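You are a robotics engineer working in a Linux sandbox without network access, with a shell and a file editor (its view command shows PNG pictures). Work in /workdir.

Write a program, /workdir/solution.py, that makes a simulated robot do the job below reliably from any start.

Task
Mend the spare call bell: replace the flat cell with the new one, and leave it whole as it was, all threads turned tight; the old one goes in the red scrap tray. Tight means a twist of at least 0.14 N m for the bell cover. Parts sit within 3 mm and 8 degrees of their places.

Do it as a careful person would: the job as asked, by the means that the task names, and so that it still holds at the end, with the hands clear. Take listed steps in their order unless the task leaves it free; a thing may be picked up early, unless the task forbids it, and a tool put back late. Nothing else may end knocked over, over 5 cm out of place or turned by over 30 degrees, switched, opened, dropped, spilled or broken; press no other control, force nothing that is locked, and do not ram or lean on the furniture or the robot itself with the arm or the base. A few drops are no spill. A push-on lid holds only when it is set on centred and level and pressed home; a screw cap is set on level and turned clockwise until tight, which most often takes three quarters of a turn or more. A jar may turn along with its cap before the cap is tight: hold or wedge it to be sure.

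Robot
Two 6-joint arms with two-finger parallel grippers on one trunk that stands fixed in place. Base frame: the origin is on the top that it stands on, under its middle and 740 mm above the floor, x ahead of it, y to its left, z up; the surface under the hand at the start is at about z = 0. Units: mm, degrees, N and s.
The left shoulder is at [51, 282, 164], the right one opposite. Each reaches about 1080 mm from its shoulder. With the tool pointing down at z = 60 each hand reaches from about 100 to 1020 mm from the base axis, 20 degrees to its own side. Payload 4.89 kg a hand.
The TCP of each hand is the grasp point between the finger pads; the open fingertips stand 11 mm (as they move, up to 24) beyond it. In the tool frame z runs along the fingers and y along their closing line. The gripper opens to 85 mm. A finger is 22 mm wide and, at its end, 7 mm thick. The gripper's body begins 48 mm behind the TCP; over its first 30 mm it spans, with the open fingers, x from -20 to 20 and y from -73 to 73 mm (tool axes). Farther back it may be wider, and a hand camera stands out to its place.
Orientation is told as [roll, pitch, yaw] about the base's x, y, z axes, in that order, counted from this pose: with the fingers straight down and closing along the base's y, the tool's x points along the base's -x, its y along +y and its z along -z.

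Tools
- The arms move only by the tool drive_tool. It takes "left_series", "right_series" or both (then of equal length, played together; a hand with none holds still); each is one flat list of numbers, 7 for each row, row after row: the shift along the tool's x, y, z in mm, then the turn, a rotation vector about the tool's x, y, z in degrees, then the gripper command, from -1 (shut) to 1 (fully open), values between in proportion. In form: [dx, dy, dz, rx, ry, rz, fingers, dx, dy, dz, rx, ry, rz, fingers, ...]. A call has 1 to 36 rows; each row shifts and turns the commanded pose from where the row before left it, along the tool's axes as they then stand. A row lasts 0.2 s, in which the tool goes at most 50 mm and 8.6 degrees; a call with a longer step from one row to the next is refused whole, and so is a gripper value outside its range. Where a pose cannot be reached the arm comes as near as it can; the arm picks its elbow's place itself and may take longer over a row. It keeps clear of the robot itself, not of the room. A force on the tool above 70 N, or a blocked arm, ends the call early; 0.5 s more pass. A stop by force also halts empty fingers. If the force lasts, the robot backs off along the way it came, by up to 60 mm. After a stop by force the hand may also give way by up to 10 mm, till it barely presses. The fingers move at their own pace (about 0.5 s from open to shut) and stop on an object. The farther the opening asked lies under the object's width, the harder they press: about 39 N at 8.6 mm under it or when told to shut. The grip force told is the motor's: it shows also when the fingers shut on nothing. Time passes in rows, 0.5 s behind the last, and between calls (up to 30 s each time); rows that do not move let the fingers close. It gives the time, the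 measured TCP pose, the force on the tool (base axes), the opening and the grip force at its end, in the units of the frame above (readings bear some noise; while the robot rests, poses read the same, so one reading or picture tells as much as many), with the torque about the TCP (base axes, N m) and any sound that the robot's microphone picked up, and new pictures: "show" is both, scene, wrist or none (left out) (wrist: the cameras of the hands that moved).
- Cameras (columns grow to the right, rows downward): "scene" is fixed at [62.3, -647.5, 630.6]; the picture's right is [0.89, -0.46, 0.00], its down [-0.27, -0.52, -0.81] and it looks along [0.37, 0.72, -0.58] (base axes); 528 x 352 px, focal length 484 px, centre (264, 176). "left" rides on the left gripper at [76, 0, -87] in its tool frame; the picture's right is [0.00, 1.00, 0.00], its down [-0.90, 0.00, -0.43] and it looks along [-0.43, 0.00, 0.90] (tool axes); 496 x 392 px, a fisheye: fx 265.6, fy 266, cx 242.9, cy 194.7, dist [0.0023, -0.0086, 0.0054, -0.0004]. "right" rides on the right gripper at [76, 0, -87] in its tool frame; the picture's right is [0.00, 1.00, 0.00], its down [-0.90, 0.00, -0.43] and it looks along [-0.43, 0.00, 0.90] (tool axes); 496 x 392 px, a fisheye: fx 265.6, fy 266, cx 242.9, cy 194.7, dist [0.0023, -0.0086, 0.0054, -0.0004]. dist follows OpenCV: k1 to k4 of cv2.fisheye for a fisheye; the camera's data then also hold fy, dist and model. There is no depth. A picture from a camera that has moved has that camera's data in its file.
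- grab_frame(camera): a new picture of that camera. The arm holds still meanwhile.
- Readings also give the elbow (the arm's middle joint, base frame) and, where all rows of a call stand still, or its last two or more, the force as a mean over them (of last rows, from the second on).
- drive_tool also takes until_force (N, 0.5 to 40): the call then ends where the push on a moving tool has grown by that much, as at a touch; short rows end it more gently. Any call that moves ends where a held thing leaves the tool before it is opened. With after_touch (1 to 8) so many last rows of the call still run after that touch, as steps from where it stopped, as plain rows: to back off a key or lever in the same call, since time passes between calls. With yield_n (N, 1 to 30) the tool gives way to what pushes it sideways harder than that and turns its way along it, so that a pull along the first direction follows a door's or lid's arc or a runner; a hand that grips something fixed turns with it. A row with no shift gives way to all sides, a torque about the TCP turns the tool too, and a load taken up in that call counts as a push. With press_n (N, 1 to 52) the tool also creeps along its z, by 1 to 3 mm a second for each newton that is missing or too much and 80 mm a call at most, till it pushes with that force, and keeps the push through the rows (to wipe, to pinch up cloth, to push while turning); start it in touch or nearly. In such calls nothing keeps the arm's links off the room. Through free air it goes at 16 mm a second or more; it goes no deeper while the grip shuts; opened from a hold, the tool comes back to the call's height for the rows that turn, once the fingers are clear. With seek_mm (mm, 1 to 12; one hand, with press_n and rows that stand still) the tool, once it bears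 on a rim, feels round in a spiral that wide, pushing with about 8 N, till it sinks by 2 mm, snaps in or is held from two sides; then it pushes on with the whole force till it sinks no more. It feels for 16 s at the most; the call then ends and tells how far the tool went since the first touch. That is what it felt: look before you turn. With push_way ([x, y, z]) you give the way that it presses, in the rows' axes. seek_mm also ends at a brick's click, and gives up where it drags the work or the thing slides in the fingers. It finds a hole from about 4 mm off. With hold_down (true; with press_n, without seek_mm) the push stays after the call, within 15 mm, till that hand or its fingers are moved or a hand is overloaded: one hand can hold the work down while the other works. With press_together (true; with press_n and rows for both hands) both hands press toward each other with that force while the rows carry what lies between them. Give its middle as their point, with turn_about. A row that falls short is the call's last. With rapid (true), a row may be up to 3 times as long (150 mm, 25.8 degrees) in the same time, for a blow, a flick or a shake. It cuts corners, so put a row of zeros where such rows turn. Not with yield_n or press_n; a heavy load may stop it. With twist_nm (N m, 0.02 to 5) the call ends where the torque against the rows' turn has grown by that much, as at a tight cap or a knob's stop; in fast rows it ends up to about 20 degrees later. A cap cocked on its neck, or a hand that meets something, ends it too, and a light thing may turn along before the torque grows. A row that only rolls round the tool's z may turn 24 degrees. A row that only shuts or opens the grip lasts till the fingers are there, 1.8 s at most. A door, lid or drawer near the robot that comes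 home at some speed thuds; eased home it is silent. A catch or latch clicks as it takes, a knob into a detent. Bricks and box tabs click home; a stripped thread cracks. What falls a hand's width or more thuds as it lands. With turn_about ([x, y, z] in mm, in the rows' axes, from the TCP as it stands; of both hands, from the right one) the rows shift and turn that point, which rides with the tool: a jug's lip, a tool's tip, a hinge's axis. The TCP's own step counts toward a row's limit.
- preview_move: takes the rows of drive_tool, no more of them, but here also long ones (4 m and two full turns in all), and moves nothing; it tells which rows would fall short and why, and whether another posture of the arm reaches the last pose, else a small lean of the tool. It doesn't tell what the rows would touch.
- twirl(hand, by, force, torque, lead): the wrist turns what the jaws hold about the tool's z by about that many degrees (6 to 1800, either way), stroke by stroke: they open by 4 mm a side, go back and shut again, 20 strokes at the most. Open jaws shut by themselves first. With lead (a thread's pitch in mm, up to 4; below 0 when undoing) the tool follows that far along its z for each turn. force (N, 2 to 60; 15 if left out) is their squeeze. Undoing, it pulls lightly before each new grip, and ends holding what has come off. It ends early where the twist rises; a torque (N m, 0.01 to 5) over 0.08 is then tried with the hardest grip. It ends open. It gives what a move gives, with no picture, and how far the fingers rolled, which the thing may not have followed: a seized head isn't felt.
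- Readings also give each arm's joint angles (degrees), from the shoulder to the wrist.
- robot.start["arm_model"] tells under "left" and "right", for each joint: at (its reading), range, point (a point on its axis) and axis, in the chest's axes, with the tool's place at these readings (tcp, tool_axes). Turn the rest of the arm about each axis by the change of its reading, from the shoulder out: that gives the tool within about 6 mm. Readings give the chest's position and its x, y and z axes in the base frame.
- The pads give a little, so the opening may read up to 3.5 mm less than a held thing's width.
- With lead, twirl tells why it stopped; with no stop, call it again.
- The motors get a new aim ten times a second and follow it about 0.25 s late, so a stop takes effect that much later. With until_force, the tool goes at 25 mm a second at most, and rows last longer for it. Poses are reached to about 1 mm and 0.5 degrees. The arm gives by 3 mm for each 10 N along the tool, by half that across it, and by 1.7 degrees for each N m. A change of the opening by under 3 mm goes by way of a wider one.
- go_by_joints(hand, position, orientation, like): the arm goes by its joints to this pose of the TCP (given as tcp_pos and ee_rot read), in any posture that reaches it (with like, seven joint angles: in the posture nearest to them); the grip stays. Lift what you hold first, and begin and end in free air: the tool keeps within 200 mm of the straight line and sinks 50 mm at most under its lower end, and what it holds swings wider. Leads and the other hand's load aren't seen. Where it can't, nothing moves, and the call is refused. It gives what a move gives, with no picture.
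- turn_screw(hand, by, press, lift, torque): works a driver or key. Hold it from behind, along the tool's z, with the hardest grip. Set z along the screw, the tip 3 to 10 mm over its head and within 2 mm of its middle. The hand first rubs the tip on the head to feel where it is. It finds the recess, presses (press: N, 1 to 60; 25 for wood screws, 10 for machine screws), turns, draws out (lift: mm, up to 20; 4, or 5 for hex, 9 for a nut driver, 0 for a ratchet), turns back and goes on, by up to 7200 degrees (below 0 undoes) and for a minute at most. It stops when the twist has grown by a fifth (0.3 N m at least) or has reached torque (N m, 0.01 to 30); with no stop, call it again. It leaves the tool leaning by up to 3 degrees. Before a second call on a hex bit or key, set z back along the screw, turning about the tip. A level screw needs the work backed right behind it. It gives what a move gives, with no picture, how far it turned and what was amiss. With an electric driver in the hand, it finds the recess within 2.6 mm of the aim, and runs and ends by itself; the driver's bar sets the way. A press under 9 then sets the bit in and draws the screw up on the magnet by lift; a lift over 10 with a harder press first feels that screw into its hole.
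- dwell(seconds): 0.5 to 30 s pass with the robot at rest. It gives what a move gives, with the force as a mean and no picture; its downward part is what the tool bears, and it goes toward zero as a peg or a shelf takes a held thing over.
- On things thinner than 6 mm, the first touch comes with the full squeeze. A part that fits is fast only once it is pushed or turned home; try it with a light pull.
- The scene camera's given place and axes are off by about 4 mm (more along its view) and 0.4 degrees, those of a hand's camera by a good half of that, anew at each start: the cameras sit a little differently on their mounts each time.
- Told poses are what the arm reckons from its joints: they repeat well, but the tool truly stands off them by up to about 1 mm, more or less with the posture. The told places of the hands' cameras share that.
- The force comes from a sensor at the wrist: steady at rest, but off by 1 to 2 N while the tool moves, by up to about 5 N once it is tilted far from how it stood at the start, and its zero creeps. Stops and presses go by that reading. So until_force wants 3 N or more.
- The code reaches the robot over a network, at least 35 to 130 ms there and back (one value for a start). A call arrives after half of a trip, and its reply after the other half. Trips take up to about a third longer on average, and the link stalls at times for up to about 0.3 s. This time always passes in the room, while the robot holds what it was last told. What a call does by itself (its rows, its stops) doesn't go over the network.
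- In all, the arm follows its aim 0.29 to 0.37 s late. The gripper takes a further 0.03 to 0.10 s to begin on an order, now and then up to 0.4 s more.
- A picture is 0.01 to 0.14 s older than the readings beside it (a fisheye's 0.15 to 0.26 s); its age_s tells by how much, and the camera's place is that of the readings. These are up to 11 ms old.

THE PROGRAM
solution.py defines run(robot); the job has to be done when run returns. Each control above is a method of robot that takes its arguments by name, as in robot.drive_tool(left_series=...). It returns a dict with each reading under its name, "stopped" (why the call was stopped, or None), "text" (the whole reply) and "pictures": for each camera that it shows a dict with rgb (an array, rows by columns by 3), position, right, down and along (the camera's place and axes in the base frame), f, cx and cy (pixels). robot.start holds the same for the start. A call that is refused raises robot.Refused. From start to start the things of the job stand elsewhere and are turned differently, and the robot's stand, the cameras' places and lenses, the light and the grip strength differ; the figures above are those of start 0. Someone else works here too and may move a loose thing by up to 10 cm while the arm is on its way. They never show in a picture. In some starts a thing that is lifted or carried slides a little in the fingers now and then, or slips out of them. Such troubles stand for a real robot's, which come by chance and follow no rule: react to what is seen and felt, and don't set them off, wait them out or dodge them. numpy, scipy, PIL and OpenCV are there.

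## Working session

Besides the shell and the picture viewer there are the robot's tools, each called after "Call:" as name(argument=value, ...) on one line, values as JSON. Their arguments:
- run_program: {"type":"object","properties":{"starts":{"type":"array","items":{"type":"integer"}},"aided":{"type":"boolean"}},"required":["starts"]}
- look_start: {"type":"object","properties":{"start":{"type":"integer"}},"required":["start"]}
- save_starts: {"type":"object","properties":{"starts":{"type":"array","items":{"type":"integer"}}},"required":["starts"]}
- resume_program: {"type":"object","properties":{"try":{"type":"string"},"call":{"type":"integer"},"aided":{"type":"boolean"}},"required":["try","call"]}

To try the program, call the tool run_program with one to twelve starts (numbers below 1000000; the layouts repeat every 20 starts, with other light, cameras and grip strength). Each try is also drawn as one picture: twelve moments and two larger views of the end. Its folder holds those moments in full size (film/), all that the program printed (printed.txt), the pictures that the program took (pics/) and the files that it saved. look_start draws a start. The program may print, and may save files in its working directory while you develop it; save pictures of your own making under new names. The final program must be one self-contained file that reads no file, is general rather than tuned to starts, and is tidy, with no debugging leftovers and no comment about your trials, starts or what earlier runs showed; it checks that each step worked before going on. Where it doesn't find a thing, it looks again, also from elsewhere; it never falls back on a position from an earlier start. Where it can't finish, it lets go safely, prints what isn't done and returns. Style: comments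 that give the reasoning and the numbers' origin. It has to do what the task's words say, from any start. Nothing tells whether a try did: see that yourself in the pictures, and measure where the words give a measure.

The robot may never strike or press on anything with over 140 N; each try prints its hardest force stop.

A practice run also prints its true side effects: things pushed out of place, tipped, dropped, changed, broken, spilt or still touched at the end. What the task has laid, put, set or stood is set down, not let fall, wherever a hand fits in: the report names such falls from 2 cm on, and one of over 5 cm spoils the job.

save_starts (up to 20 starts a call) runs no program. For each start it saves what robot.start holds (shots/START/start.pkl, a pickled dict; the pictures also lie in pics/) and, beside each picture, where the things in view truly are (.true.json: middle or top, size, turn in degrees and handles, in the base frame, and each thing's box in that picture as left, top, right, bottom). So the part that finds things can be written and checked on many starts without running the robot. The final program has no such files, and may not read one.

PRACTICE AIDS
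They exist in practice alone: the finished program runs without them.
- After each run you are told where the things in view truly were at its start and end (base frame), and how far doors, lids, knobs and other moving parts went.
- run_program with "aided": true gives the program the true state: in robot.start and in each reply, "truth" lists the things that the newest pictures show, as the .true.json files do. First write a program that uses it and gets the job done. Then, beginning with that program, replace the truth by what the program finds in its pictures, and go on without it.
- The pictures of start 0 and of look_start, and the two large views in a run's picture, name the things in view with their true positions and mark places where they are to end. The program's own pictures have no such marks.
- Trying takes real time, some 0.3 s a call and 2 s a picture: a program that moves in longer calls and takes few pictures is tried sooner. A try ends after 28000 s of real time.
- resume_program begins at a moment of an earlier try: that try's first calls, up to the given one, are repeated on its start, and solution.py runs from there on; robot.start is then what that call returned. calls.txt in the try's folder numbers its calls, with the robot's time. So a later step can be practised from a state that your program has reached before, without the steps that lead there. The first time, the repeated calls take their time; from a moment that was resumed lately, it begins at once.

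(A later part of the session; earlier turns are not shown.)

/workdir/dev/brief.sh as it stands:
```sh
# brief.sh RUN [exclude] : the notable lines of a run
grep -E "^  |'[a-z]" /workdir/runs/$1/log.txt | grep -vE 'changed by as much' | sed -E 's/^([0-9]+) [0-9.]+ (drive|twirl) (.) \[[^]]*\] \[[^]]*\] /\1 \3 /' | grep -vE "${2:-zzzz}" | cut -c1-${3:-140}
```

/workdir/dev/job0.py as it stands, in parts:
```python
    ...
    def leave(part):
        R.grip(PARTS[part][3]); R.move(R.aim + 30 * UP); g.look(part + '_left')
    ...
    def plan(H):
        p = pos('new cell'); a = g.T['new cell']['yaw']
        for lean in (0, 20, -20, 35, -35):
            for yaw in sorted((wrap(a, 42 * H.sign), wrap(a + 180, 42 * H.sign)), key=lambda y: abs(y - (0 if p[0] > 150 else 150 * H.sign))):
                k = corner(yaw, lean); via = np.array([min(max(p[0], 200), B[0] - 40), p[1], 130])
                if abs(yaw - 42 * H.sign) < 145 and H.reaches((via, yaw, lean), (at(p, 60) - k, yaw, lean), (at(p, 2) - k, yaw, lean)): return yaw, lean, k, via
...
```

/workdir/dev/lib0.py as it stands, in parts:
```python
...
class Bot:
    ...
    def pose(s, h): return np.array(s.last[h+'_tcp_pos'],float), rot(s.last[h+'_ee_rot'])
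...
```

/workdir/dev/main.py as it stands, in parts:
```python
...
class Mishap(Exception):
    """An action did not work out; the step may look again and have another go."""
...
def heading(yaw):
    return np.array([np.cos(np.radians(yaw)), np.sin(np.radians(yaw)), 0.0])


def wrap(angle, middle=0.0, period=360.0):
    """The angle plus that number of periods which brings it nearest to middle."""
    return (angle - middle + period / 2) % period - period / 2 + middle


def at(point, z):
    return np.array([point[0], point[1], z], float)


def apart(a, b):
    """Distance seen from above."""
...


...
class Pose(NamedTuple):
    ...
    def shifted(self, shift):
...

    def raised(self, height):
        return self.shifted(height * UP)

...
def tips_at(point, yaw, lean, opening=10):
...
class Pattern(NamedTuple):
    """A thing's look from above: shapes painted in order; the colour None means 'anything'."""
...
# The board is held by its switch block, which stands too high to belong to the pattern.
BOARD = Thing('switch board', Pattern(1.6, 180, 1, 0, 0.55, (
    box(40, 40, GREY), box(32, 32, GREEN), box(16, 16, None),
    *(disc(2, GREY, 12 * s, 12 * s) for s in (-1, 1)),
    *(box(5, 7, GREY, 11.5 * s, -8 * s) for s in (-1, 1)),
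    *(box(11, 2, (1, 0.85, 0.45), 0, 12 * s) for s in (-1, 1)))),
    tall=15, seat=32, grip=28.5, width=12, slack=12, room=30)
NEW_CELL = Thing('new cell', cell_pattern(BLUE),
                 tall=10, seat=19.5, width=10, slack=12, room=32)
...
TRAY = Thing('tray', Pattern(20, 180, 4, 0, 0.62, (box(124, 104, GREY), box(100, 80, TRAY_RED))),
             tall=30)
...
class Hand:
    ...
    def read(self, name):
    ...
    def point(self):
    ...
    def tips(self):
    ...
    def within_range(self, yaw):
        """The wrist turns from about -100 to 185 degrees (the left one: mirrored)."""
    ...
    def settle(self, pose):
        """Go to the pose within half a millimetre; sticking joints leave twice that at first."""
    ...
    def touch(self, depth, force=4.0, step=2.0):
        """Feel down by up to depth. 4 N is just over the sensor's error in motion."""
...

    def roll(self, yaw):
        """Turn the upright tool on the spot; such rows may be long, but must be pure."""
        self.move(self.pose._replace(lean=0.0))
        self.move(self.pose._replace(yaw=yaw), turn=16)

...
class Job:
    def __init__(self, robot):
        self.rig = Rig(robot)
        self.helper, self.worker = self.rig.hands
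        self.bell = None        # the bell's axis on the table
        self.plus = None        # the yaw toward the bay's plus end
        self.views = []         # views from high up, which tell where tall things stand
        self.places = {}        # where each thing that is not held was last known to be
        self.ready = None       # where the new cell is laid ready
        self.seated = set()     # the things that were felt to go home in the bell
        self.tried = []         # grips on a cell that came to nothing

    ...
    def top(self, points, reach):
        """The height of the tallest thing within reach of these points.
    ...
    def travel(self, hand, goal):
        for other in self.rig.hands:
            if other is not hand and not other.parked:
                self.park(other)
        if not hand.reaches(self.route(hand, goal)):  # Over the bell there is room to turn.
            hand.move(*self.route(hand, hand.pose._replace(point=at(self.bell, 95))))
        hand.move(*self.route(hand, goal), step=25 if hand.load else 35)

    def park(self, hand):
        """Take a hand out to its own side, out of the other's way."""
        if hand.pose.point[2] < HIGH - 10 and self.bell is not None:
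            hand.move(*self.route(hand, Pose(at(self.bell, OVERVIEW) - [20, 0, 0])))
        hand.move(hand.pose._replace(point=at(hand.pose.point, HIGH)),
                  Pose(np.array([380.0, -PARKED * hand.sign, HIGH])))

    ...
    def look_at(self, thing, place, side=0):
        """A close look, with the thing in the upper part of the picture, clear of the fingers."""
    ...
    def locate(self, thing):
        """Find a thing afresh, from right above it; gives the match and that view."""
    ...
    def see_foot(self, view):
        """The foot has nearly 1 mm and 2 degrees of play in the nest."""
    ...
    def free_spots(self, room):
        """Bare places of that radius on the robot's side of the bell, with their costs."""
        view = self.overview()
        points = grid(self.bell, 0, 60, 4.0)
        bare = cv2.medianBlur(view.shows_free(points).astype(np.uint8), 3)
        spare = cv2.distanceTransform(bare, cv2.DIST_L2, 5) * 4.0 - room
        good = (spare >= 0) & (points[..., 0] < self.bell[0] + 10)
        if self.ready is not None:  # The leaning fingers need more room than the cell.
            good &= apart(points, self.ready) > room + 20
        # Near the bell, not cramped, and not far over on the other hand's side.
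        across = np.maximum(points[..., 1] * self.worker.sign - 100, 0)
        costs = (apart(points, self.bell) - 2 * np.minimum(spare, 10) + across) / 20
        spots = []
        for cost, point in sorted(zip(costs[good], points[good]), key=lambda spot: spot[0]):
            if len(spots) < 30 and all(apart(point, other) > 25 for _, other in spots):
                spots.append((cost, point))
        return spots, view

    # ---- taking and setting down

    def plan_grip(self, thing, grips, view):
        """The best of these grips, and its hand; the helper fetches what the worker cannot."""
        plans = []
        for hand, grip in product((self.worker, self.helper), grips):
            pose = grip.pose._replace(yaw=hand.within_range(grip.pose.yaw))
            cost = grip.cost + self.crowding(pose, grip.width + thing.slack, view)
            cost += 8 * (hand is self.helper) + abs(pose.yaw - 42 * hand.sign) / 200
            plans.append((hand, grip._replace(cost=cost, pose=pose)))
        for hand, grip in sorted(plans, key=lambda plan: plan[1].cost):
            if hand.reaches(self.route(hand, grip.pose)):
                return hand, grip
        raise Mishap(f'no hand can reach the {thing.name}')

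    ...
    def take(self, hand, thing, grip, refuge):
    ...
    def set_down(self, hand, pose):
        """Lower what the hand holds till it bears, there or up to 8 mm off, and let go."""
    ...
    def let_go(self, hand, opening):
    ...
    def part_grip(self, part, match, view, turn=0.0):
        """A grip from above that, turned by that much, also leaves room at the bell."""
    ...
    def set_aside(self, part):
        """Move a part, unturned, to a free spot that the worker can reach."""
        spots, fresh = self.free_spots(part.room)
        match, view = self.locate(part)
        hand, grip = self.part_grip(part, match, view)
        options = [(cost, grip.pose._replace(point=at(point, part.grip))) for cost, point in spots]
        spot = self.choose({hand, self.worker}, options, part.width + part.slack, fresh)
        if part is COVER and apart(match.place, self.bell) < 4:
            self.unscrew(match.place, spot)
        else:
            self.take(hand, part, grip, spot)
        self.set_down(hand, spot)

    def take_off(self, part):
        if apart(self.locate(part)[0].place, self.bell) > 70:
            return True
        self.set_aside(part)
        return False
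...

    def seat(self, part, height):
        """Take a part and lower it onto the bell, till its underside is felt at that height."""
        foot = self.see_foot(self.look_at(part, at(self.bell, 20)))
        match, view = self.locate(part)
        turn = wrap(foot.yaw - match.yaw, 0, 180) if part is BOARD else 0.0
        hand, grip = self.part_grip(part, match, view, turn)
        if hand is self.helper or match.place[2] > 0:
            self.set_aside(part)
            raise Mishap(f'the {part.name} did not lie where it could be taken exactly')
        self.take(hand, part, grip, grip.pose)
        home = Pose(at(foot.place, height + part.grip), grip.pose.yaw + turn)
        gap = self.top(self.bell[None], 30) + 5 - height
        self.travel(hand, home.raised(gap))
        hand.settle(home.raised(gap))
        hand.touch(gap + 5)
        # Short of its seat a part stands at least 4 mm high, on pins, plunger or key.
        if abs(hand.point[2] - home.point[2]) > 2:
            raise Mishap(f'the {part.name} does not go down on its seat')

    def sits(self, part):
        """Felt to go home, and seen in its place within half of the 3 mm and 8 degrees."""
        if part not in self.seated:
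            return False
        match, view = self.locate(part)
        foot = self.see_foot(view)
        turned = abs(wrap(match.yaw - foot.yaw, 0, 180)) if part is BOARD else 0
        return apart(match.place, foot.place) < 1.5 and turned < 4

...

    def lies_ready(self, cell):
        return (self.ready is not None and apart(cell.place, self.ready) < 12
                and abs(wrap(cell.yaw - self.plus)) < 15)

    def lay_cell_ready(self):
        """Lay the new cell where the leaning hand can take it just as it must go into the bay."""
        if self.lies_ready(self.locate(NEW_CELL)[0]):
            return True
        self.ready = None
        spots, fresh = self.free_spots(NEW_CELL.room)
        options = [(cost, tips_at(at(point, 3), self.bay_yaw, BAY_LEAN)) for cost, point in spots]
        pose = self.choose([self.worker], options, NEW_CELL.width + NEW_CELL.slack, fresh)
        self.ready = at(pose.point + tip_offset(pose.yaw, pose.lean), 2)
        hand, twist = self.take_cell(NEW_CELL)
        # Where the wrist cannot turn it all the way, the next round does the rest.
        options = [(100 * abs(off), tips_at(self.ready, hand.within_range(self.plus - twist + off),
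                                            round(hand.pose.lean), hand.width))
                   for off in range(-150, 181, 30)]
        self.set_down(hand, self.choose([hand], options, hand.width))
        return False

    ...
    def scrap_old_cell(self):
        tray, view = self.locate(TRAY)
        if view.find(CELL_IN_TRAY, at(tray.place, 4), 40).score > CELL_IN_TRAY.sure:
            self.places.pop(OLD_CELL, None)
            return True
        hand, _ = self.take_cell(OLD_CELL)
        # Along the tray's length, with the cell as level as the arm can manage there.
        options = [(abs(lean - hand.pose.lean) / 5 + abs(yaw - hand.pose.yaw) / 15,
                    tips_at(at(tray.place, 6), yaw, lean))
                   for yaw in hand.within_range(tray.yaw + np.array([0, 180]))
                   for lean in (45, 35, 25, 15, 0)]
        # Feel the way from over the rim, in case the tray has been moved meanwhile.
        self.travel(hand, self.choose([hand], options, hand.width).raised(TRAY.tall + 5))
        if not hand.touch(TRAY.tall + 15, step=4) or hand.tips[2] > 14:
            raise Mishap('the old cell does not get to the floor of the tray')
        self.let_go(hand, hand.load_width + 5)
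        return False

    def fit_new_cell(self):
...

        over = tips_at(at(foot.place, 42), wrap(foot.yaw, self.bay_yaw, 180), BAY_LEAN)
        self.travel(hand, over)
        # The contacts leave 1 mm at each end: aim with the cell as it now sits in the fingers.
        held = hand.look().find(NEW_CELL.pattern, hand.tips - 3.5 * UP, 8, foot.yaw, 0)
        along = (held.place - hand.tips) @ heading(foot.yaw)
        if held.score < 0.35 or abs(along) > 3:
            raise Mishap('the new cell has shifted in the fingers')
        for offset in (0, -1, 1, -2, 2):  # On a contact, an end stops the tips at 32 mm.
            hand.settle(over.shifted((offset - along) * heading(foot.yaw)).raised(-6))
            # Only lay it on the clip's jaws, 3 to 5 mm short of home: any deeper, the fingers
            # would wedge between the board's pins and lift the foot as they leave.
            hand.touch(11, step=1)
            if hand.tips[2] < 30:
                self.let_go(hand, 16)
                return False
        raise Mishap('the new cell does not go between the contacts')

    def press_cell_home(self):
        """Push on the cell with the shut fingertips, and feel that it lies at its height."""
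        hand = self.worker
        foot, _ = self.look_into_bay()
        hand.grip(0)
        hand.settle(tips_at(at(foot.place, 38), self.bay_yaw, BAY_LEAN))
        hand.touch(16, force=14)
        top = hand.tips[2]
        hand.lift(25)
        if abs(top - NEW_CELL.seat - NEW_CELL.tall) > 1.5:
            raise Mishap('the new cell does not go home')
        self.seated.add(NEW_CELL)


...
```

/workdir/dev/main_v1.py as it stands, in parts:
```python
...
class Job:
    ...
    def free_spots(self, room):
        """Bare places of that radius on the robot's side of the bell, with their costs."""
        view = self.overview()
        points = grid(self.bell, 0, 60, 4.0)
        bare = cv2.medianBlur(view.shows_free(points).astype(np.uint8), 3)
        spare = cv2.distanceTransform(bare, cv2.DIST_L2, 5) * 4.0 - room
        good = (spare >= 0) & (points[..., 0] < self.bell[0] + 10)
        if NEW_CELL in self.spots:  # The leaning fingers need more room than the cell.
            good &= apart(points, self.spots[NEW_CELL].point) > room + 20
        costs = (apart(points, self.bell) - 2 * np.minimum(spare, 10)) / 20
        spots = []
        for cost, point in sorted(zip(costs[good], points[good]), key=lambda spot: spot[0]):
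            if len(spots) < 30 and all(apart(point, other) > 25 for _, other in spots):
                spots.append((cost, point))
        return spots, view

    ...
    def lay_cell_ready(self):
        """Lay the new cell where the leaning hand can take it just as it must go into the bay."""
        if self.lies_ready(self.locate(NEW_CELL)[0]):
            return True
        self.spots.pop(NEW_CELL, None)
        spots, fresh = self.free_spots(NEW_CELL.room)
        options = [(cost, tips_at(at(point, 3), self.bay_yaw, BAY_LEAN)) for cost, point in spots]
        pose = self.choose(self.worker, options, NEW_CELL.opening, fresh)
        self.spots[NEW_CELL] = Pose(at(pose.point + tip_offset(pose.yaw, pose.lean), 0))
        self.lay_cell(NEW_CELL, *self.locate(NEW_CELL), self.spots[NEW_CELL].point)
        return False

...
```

```bash
cd /workdir && python3 - <<'EOF'
p='/workdir/dev/main.py'; s=open(p).read()
def rep(a,b):
    global s
    assert s.count(a)==1,(s.count(a),a)
    s=s.replace(a,b)
def between(a,b,new):
    global s
    i=s.index(a); j=s.index(b,i); s=s[:i]+new+s[j:]
rep("Pattern(1.6, 180, 1, 0, 0.55, (","Pattern(1.6, 180, 1, 0, 0.5, (")
rep('''        for hand, grip in sorted(plans, key=lambda plan: plan[1].cost):
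''','''        for hand, grip in sorted(plans, key=lambda plan: plan[1].cost):
            if hand is self.helper:  # The preview takes the other arm as it stands.
                self.park(self.worker)
''')
rep('''        for other in self.rig.hands:
            if other is not hand and not other.parked:
                self.park(other)
''','''        self.park(self.helper if hand is self.worker else self.worker)
''')
rep('''        """Take a hand out to its own side, out of the other's way."""
''','''        """Take a hand out to its own side, out of the other's way."""
        if hand.parked:
            return
''')
rep('''        self.ready = None       # where the new cell is laid ready
''','''        self.spots = {}         # the bare, level spots on which things were laid
''')
rep('''        if self.ready is not None:  # The leaning fingers need more room than the cell.
            good &= apart(points, self.ready) > room + 20
''','''        if NEW_CELL in self.spots:  # The leaning fingers need more room than the cell.
            good &= apart(points, self.spots[NEW_CELL]) > room + 20
''')
rep('''        self.set_down(hand, spot)

    def take_off(self, part):
        if apart(self.locate(part)[0].place, self.bell) > 70:
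            return True
''','''        self.spots[part] = spot.point
        self.set_down(hand, spot)

    def take_off(self, part):
        if self.on_spot(part, self.locate(part)[0]):
            return True
''')
rep('''    # ---- taking and setting down
''','''    def on_spot(self, thing, match):
        """Anywhere else, a thing that fell or was moved may lie tilted or out of reach."""
        return thing in self.spots and apart(match.place, self.spots[thing]) < 12

    # ---- taking and setting down
''')
between("    def seat(self","    def sits(self",'''    def seat(self, part, height):
        """Take a part and lower it onto the bell, till its underside is felt at that height."""
        foot = self.see_foot(self.look_at(part, at(self.bell, 20)))
        match, view = self.locate(part)
        turn = wrap(foot.yaw - match.yaw, 0, 180) if part is BOARD else 0.0
        hand, grip = self.part_grip(part, match, view, turn)
        if hand is self.helper or not self.on_spot(part, match):
            self.set_aside(part)
            raise Mishap(f'the {part.name} did not lie where it could be taken exactly')
        self.take(hand, part, grip, grip.pose)
        home = Pose(at(foot.place, height + part.grip), grip.pose.yaw + turn)
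        over = home.raised(self.top(self.bell[None], 30) + 4 - height)
        self.travel(hand, over)
        # Short of its seat a part stands 3 mm or more too high, on pins, plunger or key.
        shifts = [0, *(1.1 * heading(home.yaw + side) for side in (0, 180, 90, 270))]
        if not hand.feel_in(over, shifts, home.point[2]):
            raise Mishap(f'the {part.name} does not go down on its seat')

''')
rep('''    def roll(self, yaw):''','''    def feel_in(self, over, shifts, height):
        """Feel down from there, shifted each way in turn, till the TCP stops at that height."""
        for shift in shifts:
            self.settle(over.shifted(shift))
            if self.touch(over.point[2] - height + 5, step=1.5) and abs(self.point[2] - height) < 2:
                return True
        return False

    def roll(self, yaw):''')
between("        for offset in (0, -1, 1, -2, 2)","    def press_cell_home",'''        # Only lay it on the clip's jaws, 4.5 mm short of home: any deeper, the fingers would
        # wedge between the board's pins and lift the foot as they leave.
        shifts = [(offset - along) * heading(foot.yaw) for offset in (0, -1, 1, -2, 2)]
        if not hand.feel_in(over.raised(-6), shifts, over.point[2] - 42 + 27.5):
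            raise Mishap('the new cell does not go between the contacts')
        self.let_go(hand, 16)
        return False

''')
between("    def lies_ready(self","    def lay_cell_ready",'''    def lies_ready(self, cell):
        return self.on_spot(NEW_CELL, cell) and abs(wrap(cell.yaw - self.plus)) < 15

''')
rep("        self.ready = None\n","        self.spots.pop(NEW_CELL, None)\n")
rep("        self.ready = at(pose.point","        spot = self.spots[NEW_CELL] = at(pose.point")
rep("tips_at(self.ready, hand.within_range(self.plus - twist + off),\n                                            round","tips_at(spot, hand.within_range(self.plus - twist + off),\n                                            round")
rep("or hand.tips[2] > 14:","or hand.tips[2] > TRAY.tall - 8:")
open(p,'w').write(s)
EOF
awk 'length>100{print FILENAME": "FNR}' dev/main.py; grep -n "self.ready" dev/main.py; cat dev/main.py dev/hook.py > solution.py; python3 -c "import ast;ast.parse(open('solution.py').read())"
```

```text
(no output)
```

Call:
run_program(starts=[54,50,53,55,56,59], aided=true)

```text
start 54: the program ran to its end; ended at 177 s after 327 calls; force stops 0; side effects: none; picture: runs/030_start54/film.png
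truly, at the start (base frame, mm): bell key middle [255.0, -100.0, 49.0], turned -90.0 degrees; new cell middle [113.0, -248.0, 5.0], turned -121.0 degrees; bell cover middle [255.0, -100.0, 34.0], turned -90.0 degrees; red scrap tray top [235.0, 100.0, 4.0], turned -90.0 degrees; bell leaflet middle [460.0, -40.0, 133.0], turned -86.0 degrees; bell foot middle [255.0, -100.0, 24.0], turned -90.0 degrees; scrap tray middle [235.0, 100.0, 15.0], turned -90.0 degrees; cell rest middle [235.0, -260.0, 5.0], turned -90.0 degrees
truly, at the end (base frame, mm): bell key middle [255.0, -100.0, 49.0], turned -90.0 degrees; new cell middle [164.0, -93.0, 5.0], turned -91.0 degrees; bell cover middle [255.0, -100.0, 34.0], turned -90.0 degrees; red scrap tray top [235.0, 100.0, 4.0], turned -90.0 degrees; cell rest middle [235.0, -260.0, 5.0], turned -90.0 degrees
mishap 129 no place within reach will do
mishap 155 no place within reach will do
mishap 181 no place within reach will do
mishap 205 no place within reach will do
mishap 229 no place within reach will do
mishap 253 no place within reach will do
mishap 277 no place within reach will do
mishap 301 no place within reach will do
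mishap 325 no place within reach will do
mishap 325 no place within reach will do
Could not lay the new cell ready: no place within reach will do.
Not done: lay the new cell ready; take the cover off; take the key off; take the switch board off; put the old cell in the tray; fit the new cell; put the switch board back; put the key back; screw the cover tight.

start 50: the program ran to its end; ended at 573 s after 359 calls; force stops 0; side effects: none; picture: runs/030_start50/film.png
truly, at the start (base frame, mm): bell key middle [355.0, 50.0, 49.0], turned -90.0 degrees; new cell middle [210.0, 45.0, 5.0], turned -108.0 degrees; bell cover middle [355.0, 50.0, 34.0], turned -90.0 degrees; red scrap tray top [335.0, 250.0, 4.0], turned -90.0 degrees; bell leaflet middle [599.0, 15.0, 133.0], turned -79.0 degrees; scrap tray middle [335.0, 250.0, 15.0], turned -90.0 degrees; cell rest middle [335.0, -110.0, 5.0], turned -90.0 degrees; bell foot middle [355.0, 50.0, 24.0], turned -90.0 degrees
truly, at the end (base frame, mm): bell key middle [354.0, 50.0, 49.0], turned -88.0 degrees; new cell middle [355.0, 50.0, 25.0], turned -90.0 degrees; bell cover middle [355.0, 50.0, 34.0], turned -90.0 degrees; flat cell middle [335.0, 251.0, 9.0], turned -90.0 degrees; red scrap tray top [335.0, 250.0, 4.0], turned -90.0 degrees; scrap tray middle [335.0, 250.0, 15.0], turned -90.0 degrees
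The bell has its new cell and is closed tight; the old cell is in the tray.

start 53: the program ran to its end; ended at 614 s after 378 calls; force stops 0; side effects: none; picture: runs/030_start53/film.png
truly, at the start (base frame, mm): bell key middle [355.0, -50.0, 49.0], turned -90.0 degrees; new cell middle [471.0, -92.0, 5.0], turned 54.0 degrees; bell cover middle [355.0, -50.0, 34.0], turned -90.0 degrees; red scrap tray top [335.0, 150.0, 4.0], turned -90.0 degrees; bell leaflet middle [660.0, -19.0, 133.0], turned -87.0 degrees; scrap tray middle [335.0, 150.0, 15.0], turned -90.0 degrees; bell foot middle [355.0, -50.0, 24.0], turned -90.0 degrees
truly, at the end (base frame, mm): bell key middle [354.0, -50.0, 49.0], turned -84.0 degrees; bell cover middle [355.0, -50.0, 34.0], turned -83.0 degrees; flat cell middle [333.0, 137.0, 9.0], turned 177.0 degrees; red scrap tray top [335.0, 150.0, 4.0], turned -90.0 degrees; cell rest middle [335.0, -210.0, 5.0], turned -90.0 degrees
The bell has its new cell and is closed tight; the old cell is in the tray.

start 55: the program ran to its end; ended at 608 s after 406 calls; force stops 0; side effects: none; picture: runs/030_start55/film.png
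truly, at the start (base frame, mm): bell key middle [355.0, 50.0, 49.0], turned -90.0 degrees; new cell middle [331.0, 155.0, 5.0], turned 95.0 degrees; bell cover middle [355.0, 50.0, 34.0], turned -90.0 degrees; red scrap tray top [335.0, 250.0, 4.0], turned -90.0 degrees; bell leaflet middle [551.0, 80.0, 133.0], turned -80.0 degrees; bell foot middle [355.0, 50.0, 24.0], turned -90.0 degrees; cell rest middle [335.0, -110.0, 5.0], turned -90.0 degrees; scrap tray middle [335.0, 250.0, 15.0], turned -90.0 degrees
truly, at the end (base frame, mm): bell key middle [355.0, 50.0, 49.0], turned -86.0 degrees; new cell middle [355.0, 49.0, 25.0], turned -90.0 degrees; bell cover middle [355.0, 50.0, 34.0], turned -83.0 degrees; flat cell middle [333.0, 252.0, 9.0], turned -94.0 degrees; red scrap tray top [335.0, 250.0, 4.0], turned -90.0 degrees; scrap tray middle [335.0, 250.0, 15.0], turned -90.0 degrees
mishap 367 the cover did not lie where it could be taken exactly
The bell has its new cell and is closed tight; the old cell is in the tray.

start 56: the program ran to its end; ended at 689 s after 459 calls; force stops 0; side effects: none; picture: runs/030_start56/film.png
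truly, at the start (base frame, mm): bell key middle [255.0, -50.0, 49.0], turned -90.0 degrees; new cell middle [315.0, 74.0, 5.0], turned -20.0 degrees; bell cover middle [255.0, -50.0, 34.0], turned -90.0 degrees; red scrap tray top [235.0, 150.0, 4.0], turned -90.0 degrees; bell leaflet middle [462.0, 30.0, 133.0], turned -92.0 degrees
truly, at the end (base frame, mm): bell key middle [255.0, -50.0, 49.0], turned -93.0 degrees; bell cover middle [255.0, -50.0, 34.0], turned -92.0 degrees; flat cell middle [236.0, 149.0, 9.0], turned -90.0 degrees; red scrap tray top [236.0, 149.0, 4.0], turned -90.0 degrees
mishap 362 the fingers missed the cover
mishap 420 the cover did not lie where it could be taken exactly
The bell has its new cell and is closed tight; the old cell is in the tray.

start 59: the program ran to its end; ended at 565 s after 372 calls; force stops 0; side effects: none; picture: runs/030_start59/film.png
truly, at the start (base frame, mm): bell key middle [255.0, -50.0, 49.0], turned -90.0 degrees; new cell middle [83.0, -116.0, 5.0], turned -68.0 degrees; bell cover middle [255.0, -50.0, 34.0], turned -90.0 degrees; red scrap tray top [235.0, 150.0, 4.0], turned -90.0 degrees; bell leaflet middle [496.0, 64.0, 133.0], turned -79.0 degrees; scrap tray middle [235.0, 150.0, 15.0], turned -90.0 degrees
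truly, at the end (base frame, mm): bell key middle [255.0, -50.0, 49.0], turned -87.0 degrees; bell cover middle [255.0, -50.0, 34.0], turned -91.0 degrees; flat cell middle [240.0, 152.0, 9.0], turned -91.0 degrees; red scrap tray top [236.0, 147.0, 4.0], turned -90.0 degrees
The bell has its new cell and is closed tight; the old cell is in the tray.
```

```bash
cd /workdir; awk '/== lay/{c++} c==1' runs/030_start54/log.txt | grep -v "no left" | tail -32 | cut -c1-110; awk '/== lay/{c++} c==2' runs/030_start54/log.txt | head -5; tail -5 runs/030_start54/log.txt | cut -c1-120; bash dev/brief.sh 030_start53 | awk '/== put the old/{g=1} /== fit the new/{g=0} g' | cut -c1-110;  bash dev/brief.sh 030_start56 "   no " | awk '/== screw/{g=1} g' | cut -c1-110
```

```text
  == lay the new cell ready
40 94.4 drive l [199.6, -248.8, 86.1] [-0.4, 44.9, -0.1] F [-0.2, 0.8, -0.4] w 85.2 0.1 []
41 95.3 drive l [199.6, -248.8, 86.1] [-0.4, 44.9, -0.1] F [-0.5, 0.8, -0.5] w 85.2 0.1 []
  see new cell 0.84 [111.8, -248.0, 0.0] -120.44
43 98.1 drive l [255.0, -100.6, 95.3] [0.3, 44.8, -0.1] F [-0.4, 1.0, -0.8] w 85.2 0.0 []
44 100.4 drive l [234.9, -101.2, 259.7] [-0.2, 0.2, -0.1] F [-0.2, -0.4, 0.1] w 85.2 0.0 []
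45 101.2 drive l [234.9, -101.2, 259.6] [-0.2, 0.2, -0.1] F [0.0, -0.2, -0.1] w 85.2 0.1 []
  chose [162.8, -86.8, 28.1] 89.56 45 crowd 0
52 105.2 drive l [172.6, -186.4, 85.1] [-0.1, 44.6, 44.9] F [1.5, 0.3, -0.2] w 85.2 0.1 []
53 106.1 drive l [172.7, -186.4, 85.0] [-0.1, 44.6, 44.9] F [1.3, 0.0, 0.0] w 85.2 0.0 []
  see new cell 0.86 [111.5, -248.9, 0.0] -120.89
83 112.8 drive l [234.9, -101.3, 259.4] [0.3, 0.3, 0.0] F [0.2, -0.7, -0.2] w 85.2 0.1 []
84 117.9 drive l [380.5, 449.2, 379.5] [-0.2, 0.2, 0.0] F [0.2, -0.6, 0.3] w 85.2 0.0 []
    no right [111.5, -248.9, 26.5] -120.89 0
    no right [107.9, -254.9, 26.5] -120.89 0
    no right [115.1, -242.9, 26.5] -120.89 0
  grip right new cell 12.31 [110.5, -250.6, 28.8] -120.89 -20 10
91 119.7 drive r [378.5, -449.2, 380.6] [-0.1, -0.2, -0.3] F [-0.1, -0.4, 0.6] w 22.3 0.0 []
93 127.7 drive r [111.5, -249.6, 53.0] [0.5, -20.0, -121.2] F [-0.4, -0.3, 0.6] w 22.3 0.0 []
94 129.8 drive r [112.2, -249.3, 27.8] [0.5, -19.9, -121.2] F [-0.7, -0.1, -0.2] w 22.3 0.1 []
95 130.6 drive r [112.1, -249.3, 27.8] [0.5, -19.9, -121.2] F [-0.4, 0.3, -0.2] w 22.3 0.0 []
96 131.5 drive r [110.9, -250.1, 28.7] [0.5, -19.9, -121.2] F [0.8, -0.2, -0.1] w 22.3 0.0 []
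97 132.4 drive r [110.9, -250.1, 28.8] [0.5, -19.9, -121.2] F [0.7, -0.3, -0.3] w 22.3 0.0 []
98 133.2 drive r [110.9, -250.9, 28.8] [0.5, -19.9, -121.2] F [0.8, 0.3, 0.2] w 22.3 0.0 []
99 134.4 drive r [109.7, -251.0, 28.5] [0.5, -19.9, -121.2] F [0.5, 0.2, -0.2] w 10.0 26.6 []
  chose [162.7, -98.3, 28.8] -90.44 -20 crowd 16
102 139.8 drive r [164.1, -96.8, 37.6] [0.5, -20.1, -90.7] F [-0.7, 0.5, 1.3] w 10.0 25.6 []
103 141.8 drive r [164.3, -97.0, 28.4] [0.6, -20.0, -90.7] F [0.3, 0.7, 1.3] w 10.0 26.3 ["stopped in row 7 (r
  touch r new cell tips [164.3, -95.0, 1.6] tcp 28.4
104 143.2 drive r [164.3, -97.0, 28.3] [-0.2, -19.9, -90.9] F [0.0, -0.1, 0.6] w 19.9 0.0 []
105 144.3 drive r [164.0, -97.6, 53.7] [-0.1, -19.8, -90.9] F [-0.3, 0.2, 0.0] w 19.9 0.1 []
  == lay the new cell ready
    no left [214.3, -95.0, 85.0] 0.0 0
    no left [199.7, -59.7, 85.0] 45.0 0
    no left [199.7, -130.4, 85.0] -45.0 0
    no left [239.2, -95.0, 85.0] 0.0 25
    no left [79.5, -95.0, 85.0] -180.0 45
  MISHAP no place within reach will do
  MISHAP no place within reach will do
326 172.6 drive r [234.6, -99.0, 259.3] [-0.4, 0.0, 0.3] F [-0.6, -0.3, 1.4] w 31.9 0.0 []
327 176.5 drive r [380.4, -448.4, 381.3] [-0.3, 0.0, 0.3] F [-0.5, -0.6, 0.5] w 31.9 0.1 []
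  == put the old cell in the tray
  see tray 0.71 [333.1, 137.4, 0.0] 1.33
  see old cell 0.88 [355.0, -51.3, 19.5] -90.22
  see foot 0.87 [354.3, -51.5, 0.0] 270.89
  touch l None tips [354.4, -51.7, 24.2] tcp 49.3
  touch r None tips [354.7, -51.6, 19.5] tcp 43.0
222 l F [0.2, 0.8, 1.0] w 10.0 35.6 ['heard: pop']
  chose [342.6, 137.6, 31.1] 1.33 45 crowd 16
  touch l old cell tips [333.1, 137.4, 7.3] tcp 32.4
  == put the old cell in the tray
    T flat cell [333.0, 137.0, 9.0] 177.0 5
  see tray 0.69 [333.1, 137.4, 0.0] 1.33
  == screw the cover tight
  see cover 0.8 [155.1, 68.3, 0.0] 0.0
  see key 0.84 [256.7, -49.1, 42.0] 0.0
  see foot 0.87 [255.8, -49.0, 0.0] 270.0
  see foot 0.87 [256.0, -49.0, 0.0] 270.0
  see cover 0.79 [155.1, 68.3, 0.0] 0.0
  grip left cover 12.21 [155.1, 68.3, 23.0] 0.0 0.0 57
  MISHAP the fingers missed the cover
  == screw the cover tight
    T bell cover [108.0, -6.0, 14.0] -91.0 0
  see cover NONE (0.16985081136226654, array([124.35 ,  24.775,   0.   ]))
  see cover 0.82 [107.9, -4.6, 0.0] 0.0
  see key 0.84 [256.8, -49.2, 42.0] 0.0
  see foot 0.87 [256.2, -49.0, 0.0] 270.0
  see foot 0.86 [255.8, -49.0, 0.0] 270.0
  see cover 0.83 [107.9, -4.8, 0.0] 0.0
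  grip left cover 18.02 [107.9, -4.8, 23.0] -45.0 0.0 57
  see cover 0.82 [108.1, -4.8, 0.0] 0.0
  grip left cover 18.02 [108.1, -4.8, 23.0] -45.0 0.0 57
  chose [151.4, -117.0, 23.0] -45.0 0.0 crowd 0
  touch l cover tips [151.5, -118.0, 3.6] tcp 23.4
  MISHAP the cover did not lie where it could be taken exactly
  == screw the cover tight
    T bell cover [152.0, -119.0, 14.0] -91.0 0
  see cover 0.82 [151.9, -117.6, 0.0] 0.0
  see key 0.84 [256.8, -49.1, 42.0] 0.0
  see foot 0.87 [256.0, -49.2, 0.0] 270.0
  see foot 0.88 [256.2, -49.2, 0.0] 270.0
  see cover 0.82 [151.9, -117.6, 0.0] 0.0
  grip left cover 12.21 [151.9, -117.6, 23.0] 0.0 0.0 57
  touch l cover tips [255.8, -49.3, 27.5] tcp 47.3
451 l F [-0.7, -0.6, 0.2] w 70.3 0.1 ['fingers rolled: 692.0', 'strokes: 6', 'stopped: the twist at the wrist 
  == screw the cover tight
    T bell cover [255.0, -50.0, 34.0] -92.0 0
  see cover 0.67 [255.2, -48.9, 20.0] 0.0
  see key 0.84 [255.7, -49.0, 42.0] 0.0
```

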